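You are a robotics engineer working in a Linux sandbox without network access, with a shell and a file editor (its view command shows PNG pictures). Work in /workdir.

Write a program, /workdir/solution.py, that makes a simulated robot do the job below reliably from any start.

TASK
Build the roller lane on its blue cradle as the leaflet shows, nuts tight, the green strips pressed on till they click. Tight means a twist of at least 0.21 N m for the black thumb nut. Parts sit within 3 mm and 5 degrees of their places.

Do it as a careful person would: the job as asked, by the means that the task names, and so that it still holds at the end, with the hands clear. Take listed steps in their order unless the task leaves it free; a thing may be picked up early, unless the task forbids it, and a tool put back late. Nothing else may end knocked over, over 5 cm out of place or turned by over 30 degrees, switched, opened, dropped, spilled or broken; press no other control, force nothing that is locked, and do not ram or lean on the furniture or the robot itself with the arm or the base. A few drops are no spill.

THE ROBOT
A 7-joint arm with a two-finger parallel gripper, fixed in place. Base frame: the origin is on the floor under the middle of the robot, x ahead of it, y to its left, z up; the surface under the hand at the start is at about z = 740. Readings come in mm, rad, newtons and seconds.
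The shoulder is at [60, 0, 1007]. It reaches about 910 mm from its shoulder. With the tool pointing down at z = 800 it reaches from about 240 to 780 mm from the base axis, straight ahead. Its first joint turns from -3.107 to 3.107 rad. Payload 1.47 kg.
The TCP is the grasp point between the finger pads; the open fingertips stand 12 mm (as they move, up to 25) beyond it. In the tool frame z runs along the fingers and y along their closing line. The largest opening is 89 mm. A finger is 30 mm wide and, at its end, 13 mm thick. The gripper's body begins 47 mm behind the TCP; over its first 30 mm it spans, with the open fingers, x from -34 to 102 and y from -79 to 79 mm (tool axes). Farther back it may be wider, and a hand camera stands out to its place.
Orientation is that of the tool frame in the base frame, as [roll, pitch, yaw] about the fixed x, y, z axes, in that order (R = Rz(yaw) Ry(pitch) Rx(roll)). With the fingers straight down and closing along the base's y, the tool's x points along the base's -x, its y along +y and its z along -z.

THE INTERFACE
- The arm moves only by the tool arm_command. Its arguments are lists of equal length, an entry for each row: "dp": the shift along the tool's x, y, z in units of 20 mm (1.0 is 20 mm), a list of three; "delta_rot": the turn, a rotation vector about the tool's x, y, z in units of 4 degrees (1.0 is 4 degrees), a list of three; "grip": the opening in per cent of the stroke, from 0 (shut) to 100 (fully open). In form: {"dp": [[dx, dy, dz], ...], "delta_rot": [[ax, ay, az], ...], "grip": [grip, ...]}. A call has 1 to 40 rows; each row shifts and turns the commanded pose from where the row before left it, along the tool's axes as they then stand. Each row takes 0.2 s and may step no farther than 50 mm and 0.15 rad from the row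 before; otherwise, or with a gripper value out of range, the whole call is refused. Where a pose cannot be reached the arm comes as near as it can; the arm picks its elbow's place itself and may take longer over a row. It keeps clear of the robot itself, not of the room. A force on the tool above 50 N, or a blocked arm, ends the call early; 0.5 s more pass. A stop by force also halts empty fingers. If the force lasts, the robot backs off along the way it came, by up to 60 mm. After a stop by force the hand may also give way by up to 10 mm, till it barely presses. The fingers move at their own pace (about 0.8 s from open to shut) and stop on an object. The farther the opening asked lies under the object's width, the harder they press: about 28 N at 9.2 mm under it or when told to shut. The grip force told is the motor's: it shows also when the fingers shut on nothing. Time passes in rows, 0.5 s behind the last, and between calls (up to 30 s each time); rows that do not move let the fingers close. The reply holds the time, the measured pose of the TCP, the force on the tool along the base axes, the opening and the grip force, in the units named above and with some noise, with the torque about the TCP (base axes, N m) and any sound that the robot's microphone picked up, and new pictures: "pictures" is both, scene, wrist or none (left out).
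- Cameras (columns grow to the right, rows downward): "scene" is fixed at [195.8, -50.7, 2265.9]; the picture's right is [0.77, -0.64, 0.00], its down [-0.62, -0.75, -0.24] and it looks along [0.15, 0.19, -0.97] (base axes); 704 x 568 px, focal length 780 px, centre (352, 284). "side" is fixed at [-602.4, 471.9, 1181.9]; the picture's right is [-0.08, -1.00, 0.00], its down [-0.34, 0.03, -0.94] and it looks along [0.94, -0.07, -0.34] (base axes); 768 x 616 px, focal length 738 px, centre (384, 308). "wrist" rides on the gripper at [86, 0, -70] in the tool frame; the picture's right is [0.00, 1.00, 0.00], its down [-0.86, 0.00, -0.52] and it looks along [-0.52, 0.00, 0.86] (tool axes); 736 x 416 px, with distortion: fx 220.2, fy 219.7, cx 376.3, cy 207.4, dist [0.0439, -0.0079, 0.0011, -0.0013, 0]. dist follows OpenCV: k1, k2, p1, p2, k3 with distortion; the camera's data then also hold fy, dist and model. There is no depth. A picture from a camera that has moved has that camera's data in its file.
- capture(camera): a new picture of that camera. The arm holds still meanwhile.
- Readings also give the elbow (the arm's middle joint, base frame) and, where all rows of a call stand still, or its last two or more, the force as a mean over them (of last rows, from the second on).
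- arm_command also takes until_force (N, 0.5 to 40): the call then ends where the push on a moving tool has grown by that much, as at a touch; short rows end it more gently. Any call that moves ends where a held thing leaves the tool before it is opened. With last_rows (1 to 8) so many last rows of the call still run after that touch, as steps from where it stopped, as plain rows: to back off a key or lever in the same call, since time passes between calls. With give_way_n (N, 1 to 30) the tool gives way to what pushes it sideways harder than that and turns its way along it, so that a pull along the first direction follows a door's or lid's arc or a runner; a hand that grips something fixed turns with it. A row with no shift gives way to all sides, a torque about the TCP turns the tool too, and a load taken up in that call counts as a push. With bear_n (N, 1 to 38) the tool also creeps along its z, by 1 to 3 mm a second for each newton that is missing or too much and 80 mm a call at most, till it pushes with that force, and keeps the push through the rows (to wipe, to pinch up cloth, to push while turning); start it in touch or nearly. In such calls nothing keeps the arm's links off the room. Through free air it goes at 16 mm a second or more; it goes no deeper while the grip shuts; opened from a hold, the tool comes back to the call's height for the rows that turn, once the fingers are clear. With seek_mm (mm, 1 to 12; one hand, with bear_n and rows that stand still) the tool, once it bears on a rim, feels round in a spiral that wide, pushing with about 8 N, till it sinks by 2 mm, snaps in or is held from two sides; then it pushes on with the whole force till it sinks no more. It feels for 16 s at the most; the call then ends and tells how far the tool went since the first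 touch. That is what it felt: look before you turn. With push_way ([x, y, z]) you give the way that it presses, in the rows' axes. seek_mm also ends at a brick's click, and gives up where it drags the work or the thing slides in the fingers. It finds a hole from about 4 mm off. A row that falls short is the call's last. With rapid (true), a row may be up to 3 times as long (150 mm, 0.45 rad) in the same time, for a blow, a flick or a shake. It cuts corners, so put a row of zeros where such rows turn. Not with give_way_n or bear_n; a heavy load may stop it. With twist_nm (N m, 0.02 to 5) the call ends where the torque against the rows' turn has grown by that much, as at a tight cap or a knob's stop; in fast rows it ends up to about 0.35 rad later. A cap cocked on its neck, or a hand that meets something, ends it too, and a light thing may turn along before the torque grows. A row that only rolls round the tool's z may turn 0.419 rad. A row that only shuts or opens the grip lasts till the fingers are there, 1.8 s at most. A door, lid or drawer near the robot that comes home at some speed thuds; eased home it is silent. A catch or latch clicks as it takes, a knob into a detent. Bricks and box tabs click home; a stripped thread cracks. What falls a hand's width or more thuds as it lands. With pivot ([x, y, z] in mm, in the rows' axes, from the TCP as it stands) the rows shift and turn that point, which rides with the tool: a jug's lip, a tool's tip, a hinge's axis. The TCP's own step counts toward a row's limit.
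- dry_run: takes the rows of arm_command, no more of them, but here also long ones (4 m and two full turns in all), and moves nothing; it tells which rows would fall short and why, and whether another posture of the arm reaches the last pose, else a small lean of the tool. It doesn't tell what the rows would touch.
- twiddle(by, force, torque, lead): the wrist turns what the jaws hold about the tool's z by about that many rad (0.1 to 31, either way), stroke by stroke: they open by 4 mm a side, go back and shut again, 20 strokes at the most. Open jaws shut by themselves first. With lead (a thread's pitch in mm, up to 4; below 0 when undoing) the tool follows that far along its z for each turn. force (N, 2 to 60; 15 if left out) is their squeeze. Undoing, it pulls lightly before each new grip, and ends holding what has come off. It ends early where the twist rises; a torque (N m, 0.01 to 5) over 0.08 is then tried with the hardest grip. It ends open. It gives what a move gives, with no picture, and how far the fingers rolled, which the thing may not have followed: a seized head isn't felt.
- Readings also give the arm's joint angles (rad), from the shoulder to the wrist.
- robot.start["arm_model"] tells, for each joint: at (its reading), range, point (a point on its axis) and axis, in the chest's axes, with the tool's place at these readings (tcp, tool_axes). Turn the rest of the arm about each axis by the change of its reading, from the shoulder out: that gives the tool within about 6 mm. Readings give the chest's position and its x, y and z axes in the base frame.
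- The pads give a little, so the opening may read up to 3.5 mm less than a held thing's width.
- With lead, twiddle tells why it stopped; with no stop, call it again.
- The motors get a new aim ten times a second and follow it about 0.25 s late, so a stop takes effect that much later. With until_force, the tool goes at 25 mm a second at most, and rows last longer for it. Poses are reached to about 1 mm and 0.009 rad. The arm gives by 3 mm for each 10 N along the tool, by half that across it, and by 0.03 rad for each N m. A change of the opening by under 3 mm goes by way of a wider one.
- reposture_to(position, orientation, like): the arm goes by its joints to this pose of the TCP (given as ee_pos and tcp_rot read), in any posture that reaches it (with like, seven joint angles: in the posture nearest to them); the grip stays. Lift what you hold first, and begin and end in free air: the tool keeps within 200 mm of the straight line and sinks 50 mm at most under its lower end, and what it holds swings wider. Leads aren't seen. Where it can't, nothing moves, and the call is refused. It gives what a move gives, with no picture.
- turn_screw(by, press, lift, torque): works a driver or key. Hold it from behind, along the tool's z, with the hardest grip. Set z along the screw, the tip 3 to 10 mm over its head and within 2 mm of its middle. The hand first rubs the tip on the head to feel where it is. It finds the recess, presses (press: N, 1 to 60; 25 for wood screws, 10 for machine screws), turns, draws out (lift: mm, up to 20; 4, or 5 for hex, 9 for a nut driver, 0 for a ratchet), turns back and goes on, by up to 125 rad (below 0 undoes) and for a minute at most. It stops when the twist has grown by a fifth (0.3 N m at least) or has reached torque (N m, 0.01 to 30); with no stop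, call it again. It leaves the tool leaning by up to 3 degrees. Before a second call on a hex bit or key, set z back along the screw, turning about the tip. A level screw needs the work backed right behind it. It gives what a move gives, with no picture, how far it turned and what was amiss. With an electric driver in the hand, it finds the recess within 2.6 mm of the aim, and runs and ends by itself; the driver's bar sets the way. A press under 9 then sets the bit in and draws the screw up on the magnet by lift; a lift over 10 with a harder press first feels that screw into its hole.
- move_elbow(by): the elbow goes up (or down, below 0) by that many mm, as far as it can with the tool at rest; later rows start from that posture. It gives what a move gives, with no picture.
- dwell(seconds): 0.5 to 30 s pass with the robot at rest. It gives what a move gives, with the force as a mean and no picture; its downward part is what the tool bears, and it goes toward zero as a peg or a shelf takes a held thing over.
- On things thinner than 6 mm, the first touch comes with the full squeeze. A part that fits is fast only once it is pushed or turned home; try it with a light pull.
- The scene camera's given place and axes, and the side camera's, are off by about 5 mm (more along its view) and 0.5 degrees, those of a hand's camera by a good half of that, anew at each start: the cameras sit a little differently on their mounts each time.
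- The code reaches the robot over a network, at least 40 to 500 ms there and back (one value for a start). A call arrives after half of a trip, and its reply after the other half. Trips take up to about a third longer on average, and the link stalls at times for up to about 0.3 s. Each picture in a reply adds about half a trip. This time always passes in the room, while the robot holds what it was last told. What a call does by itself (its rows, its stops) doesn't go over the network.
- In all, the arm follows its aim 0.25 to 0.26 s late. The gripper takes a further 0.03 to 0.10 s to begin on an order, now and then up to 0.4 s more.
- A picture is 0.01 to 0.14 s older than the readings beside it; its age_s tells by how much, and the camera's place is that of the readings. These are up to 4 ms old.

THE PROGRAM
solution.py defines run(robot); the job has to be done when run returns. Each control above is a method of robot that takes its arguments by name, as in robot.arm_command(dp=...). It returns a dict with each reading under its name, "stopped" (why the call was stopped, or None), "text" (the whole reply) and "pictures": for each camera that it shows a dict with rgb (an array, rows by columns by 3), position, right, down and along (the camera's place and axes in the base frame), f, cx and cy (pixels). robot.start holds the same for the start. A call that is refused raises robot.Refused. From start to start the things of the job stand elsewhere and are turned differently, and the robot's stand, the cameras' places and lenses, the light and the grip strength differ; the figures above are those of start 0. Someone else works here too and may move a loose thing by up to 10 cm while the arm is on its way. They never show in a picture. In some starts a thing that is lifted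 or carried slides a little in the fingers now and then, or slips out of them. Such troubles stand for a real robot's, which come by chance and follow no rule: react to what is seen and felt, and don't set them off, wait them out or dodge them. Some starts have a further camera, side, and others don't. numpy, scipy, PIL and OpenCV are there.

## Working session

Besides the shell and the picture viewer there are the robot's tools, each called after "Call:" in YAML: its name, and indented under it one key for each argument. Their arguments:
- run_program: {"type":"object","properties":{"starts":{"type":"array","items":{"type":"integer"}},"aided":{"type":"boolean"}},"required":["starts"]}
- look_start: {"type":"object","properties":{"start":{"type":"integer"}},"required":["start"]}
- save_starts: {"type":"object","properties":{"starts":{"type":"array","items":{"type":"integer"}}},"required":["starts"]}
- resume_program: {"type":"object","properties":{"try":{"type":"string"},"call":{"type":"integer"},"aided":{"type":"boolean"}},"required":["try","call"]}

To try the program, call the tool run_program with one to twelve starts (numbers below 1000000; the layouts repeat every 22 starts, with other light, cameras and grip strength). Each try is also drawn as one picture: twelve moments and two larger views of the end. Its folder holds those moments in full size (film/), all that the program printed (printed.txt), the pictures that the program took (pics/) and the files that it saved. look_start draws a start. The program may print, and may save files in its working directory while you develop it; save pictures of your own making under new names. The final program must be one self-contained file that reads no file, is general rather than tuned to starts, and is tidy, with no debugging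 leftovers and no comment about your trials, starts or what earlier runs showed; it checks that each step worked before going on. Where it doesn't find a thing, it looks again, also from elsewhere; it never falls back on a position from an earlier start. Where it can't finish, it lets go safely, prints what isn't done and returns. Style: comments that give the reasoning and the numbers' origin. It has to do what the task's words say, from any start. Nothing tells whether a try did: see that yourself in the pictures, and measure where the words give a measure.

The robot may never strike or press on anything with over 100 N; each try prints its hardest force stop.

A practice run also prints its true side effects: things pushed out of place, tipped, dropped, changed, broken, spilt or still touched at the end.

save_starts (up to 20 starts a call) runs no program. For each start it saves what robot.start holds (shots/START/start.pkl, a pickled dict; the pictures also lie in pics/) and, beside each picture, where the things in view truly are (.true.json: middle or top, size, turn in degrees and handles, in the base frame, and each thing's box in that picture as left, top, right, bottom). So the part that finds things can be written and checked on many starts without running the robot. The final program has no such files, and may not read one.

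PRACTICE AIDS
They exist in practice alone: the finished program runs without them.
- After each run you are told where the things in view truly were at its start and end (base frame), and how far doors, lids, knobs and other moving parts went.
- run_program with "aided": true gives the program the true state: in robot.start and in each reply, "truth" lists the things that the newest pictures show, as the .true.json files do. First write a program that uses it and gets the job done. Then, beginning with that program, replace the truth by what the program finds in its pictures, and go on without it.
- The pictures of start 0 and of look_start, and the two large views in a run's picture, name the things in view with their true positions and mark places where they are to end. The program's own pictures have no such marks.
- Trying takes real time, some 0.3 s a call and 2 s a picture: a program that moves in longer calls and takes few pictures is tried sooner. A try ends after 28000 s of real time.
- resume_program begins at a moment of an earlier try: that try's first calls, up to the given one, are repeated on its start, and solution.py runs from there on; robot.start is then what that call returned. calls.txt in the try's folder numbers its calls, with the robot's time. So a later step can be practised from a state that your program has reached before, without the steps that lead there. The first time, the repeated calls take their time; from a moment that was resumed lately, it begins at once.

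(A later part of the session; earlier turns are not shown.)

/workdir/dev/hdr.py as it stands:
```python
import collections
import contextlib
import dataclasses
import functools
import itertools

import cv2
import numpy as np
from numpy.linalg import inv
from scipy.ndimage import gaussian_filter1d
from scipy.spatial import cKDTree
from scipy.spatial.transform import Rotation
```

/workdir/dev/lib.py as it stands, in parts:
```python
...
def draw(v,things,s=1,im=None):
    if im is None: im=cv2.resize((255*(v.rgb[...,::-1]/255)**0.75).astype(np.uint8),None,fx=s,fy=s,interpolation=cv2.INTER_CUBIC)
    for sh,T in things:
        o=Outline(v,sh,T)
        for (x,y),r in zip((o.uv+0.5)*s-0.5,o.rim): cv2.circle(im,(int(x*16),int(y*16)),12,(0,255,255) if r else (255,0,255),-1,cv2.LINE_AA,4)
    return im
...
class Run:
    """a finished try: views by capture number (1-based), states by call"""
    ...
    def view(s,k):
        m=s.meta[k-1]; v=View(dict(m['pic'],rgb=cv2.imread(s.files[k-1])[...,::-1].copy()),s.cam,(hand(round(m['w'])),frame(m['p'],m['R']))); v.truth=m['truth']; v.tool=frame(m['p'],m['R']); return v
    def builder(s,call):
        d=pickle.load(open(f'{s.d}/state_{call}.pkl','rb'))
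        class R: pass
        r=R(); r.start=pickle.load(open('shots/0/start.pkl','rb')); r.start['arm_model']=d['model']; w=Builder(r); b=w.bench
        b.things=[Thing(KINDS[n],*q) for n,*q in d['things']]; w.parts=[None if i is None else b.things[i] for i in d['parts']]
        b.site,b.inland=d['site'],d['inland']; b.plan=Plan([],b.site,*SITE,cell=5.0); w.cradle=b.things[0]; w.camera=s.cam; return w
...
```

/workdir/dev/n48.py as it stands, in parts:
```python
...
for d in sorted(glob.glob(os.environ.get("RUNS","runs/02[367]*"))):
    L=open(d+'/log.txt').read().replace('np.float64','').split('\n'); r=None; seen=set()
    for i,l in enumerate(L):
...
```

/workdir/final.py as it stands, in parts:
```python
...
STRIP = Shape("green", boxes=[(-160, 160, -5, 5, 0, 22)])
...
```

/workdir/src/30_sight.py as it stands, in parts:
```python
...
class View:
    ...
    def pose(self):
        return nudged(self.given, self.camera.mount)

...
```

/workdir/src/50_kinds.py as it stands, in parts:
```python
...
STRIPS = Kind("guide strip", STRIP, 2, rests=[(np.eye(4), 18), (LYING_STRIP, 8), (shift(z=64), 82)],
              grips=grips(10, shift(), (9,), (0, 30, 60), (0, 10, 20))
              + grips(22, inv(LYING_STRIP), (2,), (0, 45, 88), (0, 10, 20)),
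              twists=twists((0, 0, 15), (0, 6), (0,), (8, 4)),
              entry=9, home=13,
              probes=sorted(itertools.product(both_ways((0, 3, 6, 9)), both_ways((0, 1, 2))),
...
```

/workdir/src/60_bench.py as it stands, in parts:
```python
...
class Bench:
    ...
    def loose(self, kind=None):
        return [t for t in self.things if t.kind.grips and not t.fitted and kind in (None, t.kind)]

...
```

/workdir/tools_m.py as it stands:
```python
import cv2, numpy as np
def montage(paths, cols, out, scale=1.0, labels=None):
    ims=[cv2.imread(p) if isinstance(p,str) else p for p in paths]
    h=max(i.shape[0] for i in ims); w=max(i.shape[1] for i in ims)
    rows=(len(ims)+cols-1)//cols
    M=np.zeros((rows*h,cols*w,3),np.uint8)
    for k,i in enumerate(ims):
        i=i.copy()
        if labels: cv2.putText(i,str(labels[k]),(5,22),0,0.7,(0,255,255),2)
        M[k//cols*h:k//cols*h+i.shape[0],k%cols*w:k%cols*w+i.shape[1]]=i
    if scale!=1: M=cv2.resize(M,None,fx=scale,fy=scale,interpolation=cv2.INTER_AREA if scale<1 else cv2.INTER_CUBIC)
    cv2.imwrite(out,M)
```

```bash
cd /workdir; export OMP_NUM_THREADS=1 OPENBLAS_NUM_THREADS=1; grep -A14 "p166 SEARCH" runs/027_start240/log.txt | sed 's/np.float64//g' | cut -c1-170; n=$(grep -n "STEP 15" runs/027_start238/log.txt | head -1 | cut -d: -f1); sed -n "$n,+75p" runs/027_start238/log.txt | sed 's/np.float64//g' | grep -v "discover\|tray" | cut -c1-175
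```

```text
1297 #812 p166 SEARCH [431.9 190.2 808.3]
1304 #819 p169   follow 3 tray [-298.    64.6    0.7] y0.0 p-0.2 r0.1 m0.57 moved 0.7 
1304 #819 p169 discover 3 False 0s missing {'white roller': 1}
1304 #819 p169   guesses white roller [((0.53), '[-166.7    1.6   11. ] y90.1 p0.0 r-0.0'), ((0.48), '[97.9  1.6 37.2] y89.9 p0.0 r0.1')]
1318 #825 p172   guesses white roller [((0.02), '[-167.5  -27.5   66.2] y76.9 p-0.2 r-0.0')]
1318 #825 p172 discover 3 True 1s missing {'white roller': 1}
1326 #831 p175   guesses white roller [((0.48), '[97.7  1.7 37.1] y89.9 p-0.0 r0.1'), ((0.07), '[119.2 -23.7  13.4] y0.1 p-0.5 r0.0'), ((0.06), '[72.4 -5.  10.8] y-2.4 p-
1326 #831 p175 discover 3 True 5s missing {}
       white roller [97.7  1.7 37.1] y89.9 p-0.0 r0.1
1338 #837 p178   follow 3 cradle [-2.2 -0.2  0.2] y0.2 p0.2 r-0.2 m0.68 moved 0.2  err[0.7 0.1 0.9] yaw 0.1 tilt 0 
1338 #837 p178 ==== STEP 13 white roller
1344 #843 p181   measure 3 white roller [97.8  1.9 37.3] y89.9 p0.1 r0.1 m0.77 moved 1.7  err[ 0.6 -0.1  0.6] yaw -0.2 tilt 21 
1344 #843 p181 ==== STEP 14 red roller
1344 #843 p181 PICK red roller [-189.1  133.1   11.2] y89.9 p0.1 r0.1
1355 #851 p184   measure 3 red roller [-189.3  133.    11.2] y89.9 p0.0 r0.1 m0.90 moved 0.2  err[-0.  -1.1  0.1] yaw -0.2 tilt 43 
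1672 #985 p231 ==== STEP 15 guide strip
1684 #997 p237   follow 6 cradle [-0.9 -6.  -0.3] y-0.2 p0.1 r-0.1 m0.51 moved 0.4  err[ 1.1  0.4 -0. ] yaw -0.4 tilt 0 
1684 #997 p237   measure 6 white roller [-140.7   -5.3   37. ] y90.1 p-0.1 r0.0 m0.86 moved 0.5  err[-0.2 -1.3 -0.3] yaw -0.1 tilt 0 
1684 #997 p237   measure 6 white roller [-101.    -4.4   37. ] y89.8 p0.0 r0.0 m0.91 moved 0.6  err[ 0.5 -1.1 -0.3] yaw -0.3 tilt 0 
1684 #997 p237   measure 6 white roller [-61.1  -6.5  37.1] y89.7 p0.0 r0.0 m0.81 moved 0.5  err[ 0.3 -0.9 -0.1] yaw -0.4 tilt 90 
1684 #997 p237   measure 6 white roller [-21.3  -4.9  37.3] y90.1 p0.0 r0.0 m0.83 moved 0.6  err[ 0.8 -0.7  0.1] yaw -0.1 tilt 0 
1684 #997 p237   measure 6 red roller [19.1 -5.2 37.2] y89.9 p-0.0 r0.0 m0.72 moved 0.5  err[ 1.4 -1.1 -0. ] yaw -0.2 tilt 0 
1684 #997 p237   measure 6 white roller [59.  -5.2 37.4] y90.2 p0.0 r0.0 m0.90 moved 0.5  err[ 0.2 -1.1  0.2] yaw 0.1 tilt 0 
1684 #997 p237   measure 6 white roller [99.3 -6.1 37.3] y90.0 p0.0 r0.0 m0.87 moved 0.3  err[ 0.3 -1.3  0.1] yaw -0.2 tilt 0 
1684 #997 p237   measure 6 red roller [139.2  -4.9  37.3] y89.4 p-0.0 r0.0 m0.81 moved 0.7  err[ 1.4 -1.2  0.1] yaw -0.8 tilt 0 
1684 #997 p237 PICK guide strip [355.3  58.6  -0.2] y90.2 p-0.0 r-4.3
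1699 #1005 p240   measure 3 guide strip [353.5  59.   -0. ] y90.2 p-0.0 r0.1 m0.98 moved 1.8  err[ 0.6 -0.8 -0.1] yaw 0.0 tilt 0 
1704 #1009 p241   follow 1 guide strip [353.6  57.7   0. ] y90.1 p0.0 r0.1 m1.00 moved 1.2  err[-0.6 -0.8 -0.1] yaw -0.0 tilt 0 
1704 #1009 p241   measure 4 guide strip [353.6  59.    0. ] y90.1 p0.0 r0.1 m0.98 moved 0.1  err[ 0.6 -0.8 -0.1] yaw -0.0 tilt 0 
1711 #1013 p241   feel False [353.7  59.2  20.4] y90.2 p-0.3 r0.1 F [-0.1, 0.0, -1.0] M [0.01, -0.01, -0.01]
1718 #1016 p241 ######## CHAOS guide strip [-0.7 42.4 94.3] y179.9 p-0.3 r0.0
Part 15 (guide strip): a move ended early (chaos guide strip).
1722 #1019 p241 SEARCH [485.6  27.7 886.3]
1730 #1026 p244   guesses guide strip [((0.51), '[69.  53.7 44.7] y156.7 p-15.2 r31.4')]
1744 #1032 p247   guesses guide strip [((0.29), '[69.  60.4 26.1] y156.7 p-15.2 r-14.1'), ((0.11), '[50.7 33.6  5. ] y147.2 p0.0 r90.0')]
       guide strip [69.  60.4 26.1] y156.7 p-15.2 r-14.1
1755 #1038 p250   follow 3 cradle [-1.5 -6.  -0.3] y-0.2 p0.1 r-0.1 m0.52 moved 0.6  err[0.5 0.4 0.1] yaw -0.4 tilt 0 
1755 #1038 p250 ==== STEP 15 guide strip
1759 #1042 p252 UNWIND [-1.611, 0.405, 2.101, 2.484, -0.442, 0.92, 0.527]
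1773 #1052 p256   follow 6 cradle [-1.2 -6.1 -0.3] y-0.2 p0.1 r-0.1 m0.48 moved 0.3  err[0.8 0.3 0.1] yaw -0.4 tilt 0 
1773 #1052 p256   measure 6 white roller [-140.5   -5.4   37.4] y90.1 p-0.0 r0.0 m0.84 moved 0.7  err[-0.3 -1.5  0.1] yaw -0.1 tilt 0 
1773 #1052 p256   measure 6 white roller [-100.9   -4.4   37.2] y89.7 p0.1 r0.0 m0.91 moved 0.5  err[ 0.5 -1.1 -0. ] yaw -0.4 tilt 0 
1773 #1052 p256   measure 6 white roller [-61.1  -6.6  37.3] y89.7 p0.1 r0.0 m0.83 moved 0.3  err[ 0.3 -0.9 -0. ] yaw -0.5 tilt 90 
1773 #1052 p256   measure 6 white roller [-21.4  -4.8  37.3] y90.0 p0.0 r0.0 m0.83 moved 0.4  err[ 0.9 -0.6 -0. ] yaw -0.1 tilt 0 
1773 #1052 p256   measure 6 red roller [19.1 -5.2 37.3] y89.8 p-0.0 r0.0 m0.72 moved 0.4  err[ 1.3 -1.1  0.1] yaw -0.4 tilt 0 
1773 #1052 p256   measure 6 white roller [58.9 -5.3 37.6] y90.3 p-0.0 r0.0 m0.89 moved 0.3  err[ 0.2 -1.   0.3] yaw 0.1 tilt 0 
1773 #1052 p256   measure 6 white roller [99.2 -5.3 37.6] y90.0 p-0.0 r0.0 m0.88 moved 0.9  err[ 1.  -1.2  0.3] yaw -0.2 tilt 0 
1773 #1052 p256   measure 6 red roller [139.   -5.1  37.4] y89.4 p-0.0 r0.0 m0.81 moved 0.3  err[ 1.1 -1.   0.2] yaw -0.8 tilt 0 
1773 #1052 p256 PICK guide strip [69.  60.4 26.1] y156.7 p-15.2 r-14.1
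1786 #1060 p259   measure 3 guide strip [69.6 60.5 26.6] y156.7 p-15.2 r-15.1 m0.60 moved 0.8  err[  6.6   5.8 -14.1] yaw -0.4 tilt 37 
1786 #1060 p259   plan guide strip None 0.1s
1786 #1060 p259 PICK guide strip [69.6 60.5 26.6] y156.7 p-15.2 r-15.1
1794 #1068 p262   measure 3 guide strip [73.5 58.8 27.3] y156.7 p-15.1 r-14.9 m0.60 moved 4.3  err[  2.3   5.9 -14.5] yaw -0.4 tilt 37 
1794 #1068 p262   plan guide strip [-68.5  -2.4  37.5] dir [0.34, 0.1, -0.93] 26 cost 7.8 roll -82 0.3s
1799 #1071 p263   follow 1 guide strip [81.2 55.4 30.4] y156.7 p-15.1 r-14.9 m0.38 moved 9.0  err[ -6.7   5.7 -13.8] yaw -0.4 tilt 37 
1799 #1071 p263 SEARCH [499.6 -42.  777.3]
1808 #1078 p266   guesses guide strip [((0.37), '[69.4 53.2 44.5] y156.7 p-15.2 r31.5'), ((0.15), '[355.1 199.   64. ] y87.1 p-0.0 r-0.0'), ((0.08), '[49.  33.2  5.2] y146.9 p
1822 #1084 p269   guesses guide strip [((0.3), '[69.9 59.7 26.9] y156.7 p-15.1 r-13.7'), ((0.11), '[48.7 34.8  5. ] y147.4 p0.0 r90.0')]
       guide strip [69.9 59.7 26.9] y156.7 p-15.1 r-13.7
Part 15 (guide strip): the guide strip was not under the hand.
1834 #1090 p272   follow 3 cradle [-1.5 -5.9 -0.2] y-0.2 p0.2 r-0.1 m0.55 moved 0.4  err[0.4 0.5 0.2] yaw -0.3 tilt 0 
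1834 #1090 p272 ==== STEP 15 guide strip
1846 #1102 p278   follow 6 cradle [-1.1 -6.  -0.1] y-0.2 p0.1 r-0.1 m0.47 moved 0.5  err[0.9 0.4 0.2] yaw -0.4 tilt 0 
1846 #1102 p278   measure 6 white roller [-140.6   -5.1   37.3] y90.0 p0.0 r0.0 m0.85 moved 0.3  err[-0.1 -1.5 -0. ] yaw -0.1 tilt 0 
1846 #1102 p278   measure 6 white roller [-100.9   -4.4   37.3] y89.8 p0.0 r0.0 m0.93 moved 0.1  err[ 0.5 -1.2  0. ] yaw -0.4 tilt 0 
1846 #1102 p278   measure 6 white roller [-61.1  -6.5  37.4] y89.7 p0.1 r0.0 m0.80 moved 0.1  err[ 0.3 -0.9  0.1] yaw -0.4 tilt 90 
1846 #1102 p278   measure 6 white roller [-21.4  -5.   37.1] y90.0 p0.1 r0.0 m0.83 moved 0.5  err[ 0.6 -0.7 -0.1] yaw -0.2 tilt 0 
1846 #1102 p278   measure 6 red roller [19.  -5.5 37.1] y89.9 p-0.0 r0.0 m0.77 moved 0.5  err[ 1.1 -1.1 -0.2] yaw -0.3 tilt 0 
1846 #1102 p278   measure 6 white roller [59.  -5.4 37.2] y90.3 p0.0 r0.0 m0.90 moved 0.5  err[ 0.1 -1.1 -0. ] yaw 0.1 tilt 0 
1846 #1102 p278   measure 6 white roller [99.3 -6.2 37.2] y90.0 p0.0 r0.0 m0.90 moved 1.1  err[ 0.2 -1.3 -0. ] yaw -0.2 tilt 0 
1846 #1102 p278   measure 6 red roller [139.2  -5.1  37.3] y89.4 p-0.0 r0.0 m0.83 moved 0.2  err[ 1.2 -1.2  0.1] yaw -0.8 tilt 0 
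1846 #1102 p278 PICK guide strip [69.9 59.7 26.9] y156.7 p-15.1 r-13.7
1859 #1110 p281   measure 3 guide strip [74.1 58.6 28. ] y156.7 p-15.2 r-14.8 m0.61 moved 4.4  err[  1.5   5.7 -14.1] yaw -0.4 tilt 37 
1859 #1110 p281   plan guide strip None 0.1s
1859 #1110 p281 PICK guide strip [74.1 58.6 28. ] y156.7 p-15.2 r-14.8
1868 #1118 p284   measure 3 guide strip [78.7 56.5 29.5] y156.7 p-15.1 r-14.6 m0.61 moved 5.2  err[ -3.7   5.6 -14. ] yaw -0.4 tilt 37 
1868 #1118 p284   plan guide strip [-68.5  -0.   37.6] dir [0.34, -0.0, -0.94] 26 cost 7.1 roll -84 0.4s
1873 #1121 p285   follow 1 guide strip [78.8 56.4 31.6] y156.7 p-15.1 r-14.6 m0.35 moved 2.1  err[ -4.4   5.2 -12.1] yaw -0.5 tilt 37 
1873 #1121 p285 SEARCH [497.4 -47.2 779.5]
```

```bash
cd /workdir; export OMP_NUM_THREADS=1 OPENBLAS_NUM_THREADS=1; awk '/#1121 p285 SEARCH/{f=1} f' runs/027_start238/log.txt | sed 's/np.float64//g' | grep -v "discover\|tray\|roller\|cradle\|guesses\|measure\|follow" | cut -c1-150 | head -40; cat > tmp/v1.py <<'E'
exec(open('dev/lib.py').read())
r=Run('027_start238'); w=r.builder(1038); b=w.bench
t=[t for t in b.loose(STRIPS) if t.pose[2,3]>755][0]
ims=[draw(r.view(k),[(STRIP,t.pose)],1) for k in (245,246,247,263)]
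cv2.imwrite('t.png',np.vstack([np.hstack(ims[i:i+2]) for i in (0,2)]))
E
python3 tmp/v1.py
```

```text
1873 #1121 p285 SEARCH [497.4 -47.2 779.5]
       guide strip [64.4 62.7 25.4] y156.7 p-15.1 r-15.2
Part 15 (guide strip): the guide strip was not under the hand.
1908 #1140 p294 SEARCH None
1926 #1153 p300 ==== STEP 15 guide strip
1939 #1165 p306 PICK guide strip [64.4 62.7 25.4] y156.7 p-15.1 r-15.2
1949 #1170 p308 UNWIND [-1.262, -0.185, 1.332, 2.238, 0.216, 0.958, 0.016]
1957 #1175 p309   plan guide strip None 0.1s
1957 #1175 p309 PICK guide strip [70.  60.6 26.9] y156.7 p-15.1 r-15.7
1966 #1183 p312   plan guide strip [-68.5  -2.4  37.5] dir [0.34, 0.1, -0.93] 26 cost 7.8 roll -82 0.3s
1971 #1186 p313 SEARCH [499.4 -42.  777.3]
       guide strip [403.1 192.   61.5] y87.1 p-0.0 r-13.1
Part 15 (guide strip): the guide strip was not under the hand.
2016 #1211 p325 ==== STEP 15 guide strip
2027 #1223 p331 PICK guide strip [403.1 192.   61.5] y87.1 p-0.0 r-13.1
2040 #1231 p334   plan guide strip None 0.8s
2040 #1231 p334 PICK guide strip [427.4 191.9  10. ] y87.1 p0.0 r-24.0
2049 #1239 p337   plan guide strip None 1.0s
2049 #1239 p337 PICK guide strip [423.7 161.   -0.8] y87.3 p0.1 r-4.5
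2057 #1247 p340   plan guide strip None 0.0s
2057 #1247 p340 DRAG guide strip [423.  162.1  -0. ] y87.1 p0.1 r0.0
Part 15 (guide strip): there is no way to get at the guide strip.
2077 #1253 p343 SEARCH None
2096 #1266 p349 ==== STEP 15 guide strip
2109 #1278 p355 PICK guide strip [423.  162.1  -0. ] y87.1 p0.1 r0.0
2122 #1286 p358 SEARCH [ 603.5 -395.5  750.9]
       guide strip [74.9 58.2 44.7] y156.7 p-15.2 r7.2
Part 15 (guide strip): the guide strip was not where it had been.
2163 #1311 p370 ==== STEP 15 guide strip
2175 #1323 p376 PICK guide strip [74.9 58.2 44.7] y156.7 p-15.2 r7.2
2187 #1331 p379   plan guide strip [30. -0. 34.] dir [-0.0, -0.0, -1.0] 26 cost 2.5 roll -59 0.1s
2207 #1340 p380   feel False [68.4 53.5 64.8] y156.9 p-15.2 r31.7 F [0.9, 0.5, 0.4] M [-0.01, 0.0, 0.0]
2213 #1344 p380   feel False [ 0.3 41.3 69.4] y179.1 p-0.6 r0.3 F [-2.7, 1.6, 2.9] M [-0.36, 0.14, -0.44]
      2220.5 #1350 arm_ n=30 {'until_force': 10} p=[486.8, 56.5, 825.9] F=[-0.2, -0.9, -0.2] M=[-0.21, -0.01, 0.04] w=10.2 q3=0.25 q7=-1.40 ['heard: s
2220 #1350 p381   feel True [-0.3 44.  52.6] y179.9 p-0.3 r0.1 F [-0.2, -0.9, -0.2] M [-0.21, -0.01, 0.04]
2231 #1358 p384 ==== STEP 16 guide strip
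2231 #1358 p384 PICK guide strip [424.6 161.9  -0.2] y87.1 p0.1 r-3.6
2254 #1374 p388   feel False [422.4 162.   19.9] y87.2 p-0.3 r0.1 F [-0.9, -0.5, -0.9] M [-0.03, -0.01, 0.01]
2262 #1378 p388   feel False [ -0.5 -56.   66.4] y179.8 p-0.1 r0.3 F [-0.4, -0.1, -0.9] M [-0.02, -0.01, 0.04]
      2268.9 #1382 arm_ n=30 {'until_force': 10} p=[387.0, 30.4, 817.9] F=[1.8, 0.2, -0.1] M=[-0.03, -0.06, 0.1] w=10.2 q3=0.53 q7=-1.61 ['heard: snap
```

View /workdir/t.png

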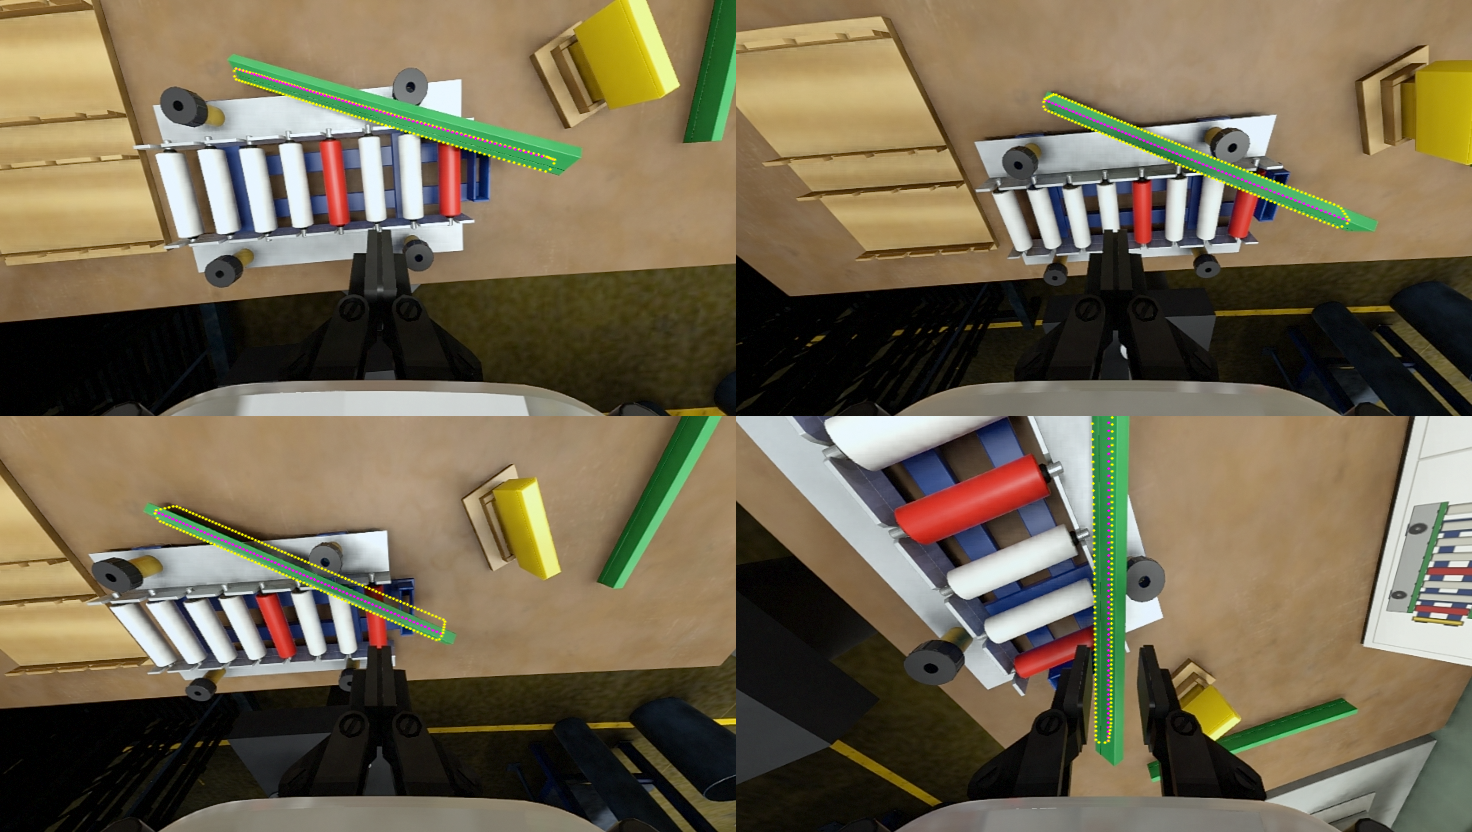

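```bash
cd /workdir && cat mk.sh && wc -l src/*.py dev/hdr.py && cat dev/hdr.py src/10_geom.py src/20_parts.py
```

```text
#!/bin/sh
cat dev/hdr.py src/*.py > final.py
if [ "$1" = final ]; then cp final.py solution.py; else cat final.py dev/hook.py $1 > solution.py; fi
python3 -m pyflakes final.py 2>/dev/null; python3 -c "import solution"
  161 src/10_geom.py
   42 src/20_parts.py
  362 src/30_sight.py
  208 src/40_arm.py
  116 src/50_kinds.py
  225 src/60_bench.py
  404 src/70_hand.py
  241 src/80_build.py
   13 dev/hdr.py
 1772 total
import collections
import contextlib
import dataclasses
import functools
import itertools

import cv2
import numpy as np
from numpy.linalg import inv
from scipy.ndimage import gaussian_filter1d
from scipy.spatial import cKDTree
from scipy.spatial.transform import Rotation

# ---------------------------------------------------------------- geometry
# Lengths are in mm, and a pose is a 4 x 4 matrix in the base frame unless said otherwise.

UP = np.array([0.0, 0.0, 1.0])
BENCH = 740.0                       # height of the bench top, from the task


def frame(p=(0, 0, 0), R=None):
    T = np.eye(4)
    T[:3, 3] = p
    if R is not None:
        T[:3, :3] = R
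    return T


def spin(axis, degrees):
    """A turn about the x, y or z axis (0, 1, 2)."""
    return frame(R=Rotation.from_rotvec(np.eye(3)[axis] * np.radians(degrees)).as_matrix())


def shift(x=0.0, y=0.0, z=0.0):
    return frame((x, y, z))


def lifted(T, dz):
    return shift(z=dz) @ T


def apply(T, points):
    return np.asarray(points, float) @ T[:3, :3].T + T[:3, 3]


def unit(v):
    v = np.asarray(v, float)
    return v / np.maximum(np.linalg.norm(v, axis=-1, keepdims=True), 1e-9)


def nudged(T, d):
    """T shifted by d[:3] and turned by d[3:] (rad), both in its own axes."""
    return T @ frame(d[:3], Rotation.from_rotvec(d[3:]).as_matrix())


def heading(v):
    return np.degrees(np.arctan2(v[1], v[0]))


def distance(A, B):
    return np.linalg.norm(A[:3, 3] - B[:3, 3])


def angle_between(A, B):
    return np.degrees(Rotation.from_matrix(A[:3, :3].T @ B[:3, :3]).magnitude())


def ramp(x, lo, hi):
    return np.clip((x - lo) / (hi - lo), 0, 1)


class Shape:
    """A thing made of boxes and cylinders, with points sampled along its edges.

    A box is (x0, x1, y0, y1, z0, z1), a cylinder (axis, centre, radius, from, to) and a hole the
    rim (centre, radius) in a face that looks up.  The first `painted` solids, boxes before
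    cylinders, have the thing's colour; only their outline is sought by colour.  A thing of two
    colours has a second coat: the same solids, with the others painted."""

    def __init__(self, colour=None, boxes=(), cylinders=(), holes=(), painted=None, step=4.0, coat=None):
        self.colour, self.step, self.coats = colour, step, [self, coat] if coat else [self]
        self.boxes = [np.array(b, float).reshape(3, 2) for b in boxes]
        self.cylinders = [(a, np.array(c, float), r, lo, hi) for a, c, r, lo, hi in cylinders]
        count = len(self.boxes) + len(self.cylinders)
        self.painted = np.arange(count + 1) < (count if painted is None else painted)
        self.painted[-1] = True                       # holes carry the index -1
        self.planes, self.corners, rows, flanks = [], [], [], []
        eye = np.eye(3)
        # An edge row holds a point, its tangent, the normals of its two faces and its solid.
        for k, b in enumerate(self.boxes):
            self.planes.append((np.vstack([-eye, eye]), np.r_[-b[:, 0], b[:, 1]]))
            self.corners.append(np.array(list(itertools.product(*b))))
            for a, i, j in itertools.product(range(3), (0, 1), (0, 1)):
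                u, v = (a + 1) % 3, (a + 2) % 3
                rest = np.r_[eye[a], eye[u] * (2 * i - 1), eye[v] * (2 * j - 1), k]
                corner = eye[u] * b[u, i] + eye[v] * b[v, j]
                rows += [np.concatenate([corner + eye[a] * s, rest]) for s in self._along(*b[a])]
        for k, (a, c, r, lo, hi) in enumerate(self.cylinders, len(self.boxes)):
            ring = self._ring(a, 16)
            self.planes.append((np.vstack([ring, -eye[a], eye[a]]), np.r_[ring @ c + 0.98 * r, -lo, hi]))
            self.corners.append(np.vstack([c + r * ring + eye[a] * s for s in (lo, hi)]))
            flanks += [c + r * ring[::2] + eye[a] * s for s in self._along(lo, hi)]
            for n, (s, sign) in itertools.product(self._ring(a, 32 if r > 6 else 12), ((lo, -1), (hi, 1))):
                rows.append(np.r_[c + r * n + eye[a] * s, np.cross(eye[a], n), n, sign * eye[a], k])
        for c, r in holes:
            rows += [np.r_[c + r * n, np.cross(UP, n), -n, UP, -1] for n in self._ring(2, 16)]
        rows = np.array(rows)
        # An edge that lies in or on another solid of the thing is only a seam.
        seam = np.zeros(len(rows), bool)
        for k, (n, d) in enumerate(self.planes):
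            seam |= (rows[:, :3] @ n.T <= d + 0.05).all(1) & (rows[:, 12] != k) & (rows[:, 12] >= 0)
        self.edges = rows[~seam]
        self.hull = np.vstack(self.corners)
        self.skin = np.vstack([self.edges[:, :3], self.hull] + flanks)
        self.lo, self.hi = self.hull.min(0), self.hull.max(0)
        self.middle, self.radius = (self.lo + self.hi) / 2, np.linalg.norm(self.hi - self.lo) / 2

    def _along(self, lo, hi):
        n = int((hi - lo) / self.step + 0.37)
        return lo + (np.arange(n) + 0.5) * (hi - lo) / max(n, 1)

    @staticmethod
    def _ring(axis, n):
        t = (np.arange(n) + 0.5) * 2 * np.pi / n
        return np.roll(np.c_[np.zeros(n), np.cos(t), np.sin(t)], axis, axis=1)

    def spans(self, T, height):
        """Whether the first solid, with the thing at T, reaches through the level plane at that height."""
        zs = apply(T, self.corners[0])[:, 2]
        return zs.min() < height < zs.max()

    def gap(self, points, most):
        """About how far the nearest of the points is from the thing (below 0: inside), up to `most`."""
        points = points[((points > self.lo - most) & (points < self.hi + most)).all(1)]
        return min((points @ n.T - d).max(1).min(initial=most) for n, d in self.planes) if len(points) else most

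    def hides(self, eye, points, margin=0.0):
        """Which points the thing hides from the eye (all in the thing's frame)."""
        hidden = np.zeros(len(points), bool)
        ray = points - eye
        reach = 1 - 0.3 / np.linalg.norm(ray, axis=1)
        for n, d in self.planes:
            speed = ray @ n.T
            speed[np.abs(speed) < 1e-9] = 1e-9
            t = (d + margin - 0.02 - n @ eye) / speed
            enter = np.where(speed < 0, t, 0.0).max(1)
            leave = np.where(speed > 0, t, 1.0).min(1)
            hidden |= enter < np.minimum(leave, reach)
        return hidden

    def seen_edges(self, eye):
        """Edge points in sight of the eye: place, tangent, way out, and whether on the painted outline."""
        e = self.edges
        to_eye = eye - e[:, :3]
        a, b = (e[:, 6:9] * to_eye).sum(1) > 0, (e[:, 9:12] * to_eye).sum(1) > 0
        rows = [np.c_[e[:, :6], e[:, 6:9] + e[:, 9:12], (a ^ b) & self.painted[e[:, 12].astype(int)]][a | b]]
        for k, (axis, c, r, lo, hi) in enumerate(self.cylinders, len(self.boxes)):
            t = np.eye(3)[axis]
            w = (eye - c) * (1 - t)
            cos = r / max(np.linalg.norm(w), r)
            for side in (-1, 1):
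                n = cos * unit(w) + side * np.sqrt(1 - cos * cos) * np.cross(t, unit(w))
                rows += [np.concatenate([c + r * n + t * s, t, n, [self.painted[k]]]) for s in self._along(lo, hi)]
        e = np.vstack(rows)
        e = e[~self.hides(eye, e[:, :3])]
        return e[:, :3], e[:, 3:6], e[:, 6:9], e[:, 9] > 0


def gap(a, A, b, B, most=20.0):
    """The room between shape a at pose A and shape b at pose B, up to `most`."""
    D = inv(B) @ A
    if np.linalg.norm(apply(D, a.middle) - b.middle) > a.radius + b.radius + most:
        return most
    return min(b.gap(apply(D, a.skin), most), a.gap(apply(inv(D), b.skin), most))


# ---------------------------------------------------------------- the kit
# All sizes were measured in close pictures of the hand camera.

def mirrored(boxes):
    """The boxes together with their mirror images across y = 0."""
    return list(boxes) + [(x0, x1, -y1, -y0, z0, z1) for x0, x1, y0, y1, z0, z1 in boxes]


# The cradle's frame lies on the bench midway between the four studs, with x toward the pocket.
STUDS = [(-100, -79), (100, 79), (100, -79), (-100, 79)]
CRADLE = Shape("blue",
               boxes=[(-116, -84, -96, 96, 0, 16), (84, 116, -96, 96, 0, 16),
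                      (170.7, 186.5, -33.4, 33.4, 7.5, 28.5)]
               + mirrored([(-84, 84, 14, 36, 0, 14), (116, 190, 14, 36, 0, 7.5)]),
               cylinders=[(2, (x, y, 0), 4, 16, 35) for x, y in STUDS], painted=7)

# A rail's frame lies under its flange, midway between the two holes.
SLOTS = np.arange(-140, 141, 40)
TEETH = np.r_[-160, (SLOTS[:, None] + (-3.5, 3.5)).ravel(), 160].reshape(-1, 2)
RAIL = Shape("pale",
             boxes=[(-160, 160, -31, 15, 0, 3), (-160, 160, -31, -28, 0, 18)]
             + [(x0, x1, -31, -28, 18, 34) for x0, x1 in TEETH],
             holes=[((x, 0, 3), 4.6) for x in (-100, 100)])

ROLLER = [(0, (0, 0, 0), r, -half, half) for r, half in ((11, 43), (4.6, 47), (3, 56))]   # body, hub, axle
WHITE_ROLLER = Shape("pale", cylinders=ROLLER, painted=1, step=3)
RED_ROLLER = Shape("red", cylinders=ROLLER, painted=1, step=3)
NUT_HEAD, NUT_STEM = (2, (0, 0, 0), 15, 30, 44), (2, (0, 0, 0), 9.5, 0, 30)
NUT = Shape("dark", cylinders=[NUT_HEAD, NUT_STEM], painted=1, step=3,
            coat=Shape("brass", cylinders=[NUT_STEM, NUT_HEAD], painted=1, step=3))
STRIP = Shape("green", boxes=[(-160, 160, -5, 5, 0, 22)])
# The stop is a plate of 84 x 14 x 42 on a tongue.  Its rounded edges take 0.7 mm off its outline.
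STOP = Shape("yellow", boxes=[(-41.3, 41.3, -6.3, 6.3, 24, 65.3), (-30, 30, -5, 5, 0, 24)])

# Things that are only to be kept clear of.
HOLDER = Shape(boxes=[(-45, 45, -25, 25, -9, 0), (-38, 38, -11, 11, 0, 15)])      # in the stop's frame
TRAY = Shape("tan", boxes=[(-95, 95, -135, 135, 0, 9)]
             + mirrored([(-95, 95, y - 2, y + 2, 9, 26.6) for y in (22, 122)]))
LEAFLET = Shape("pale", boxes=[(-210, 210, 0, 300, -3, 0)], step=8)
LEAFLET_LEAN = spin(0, 62)
```

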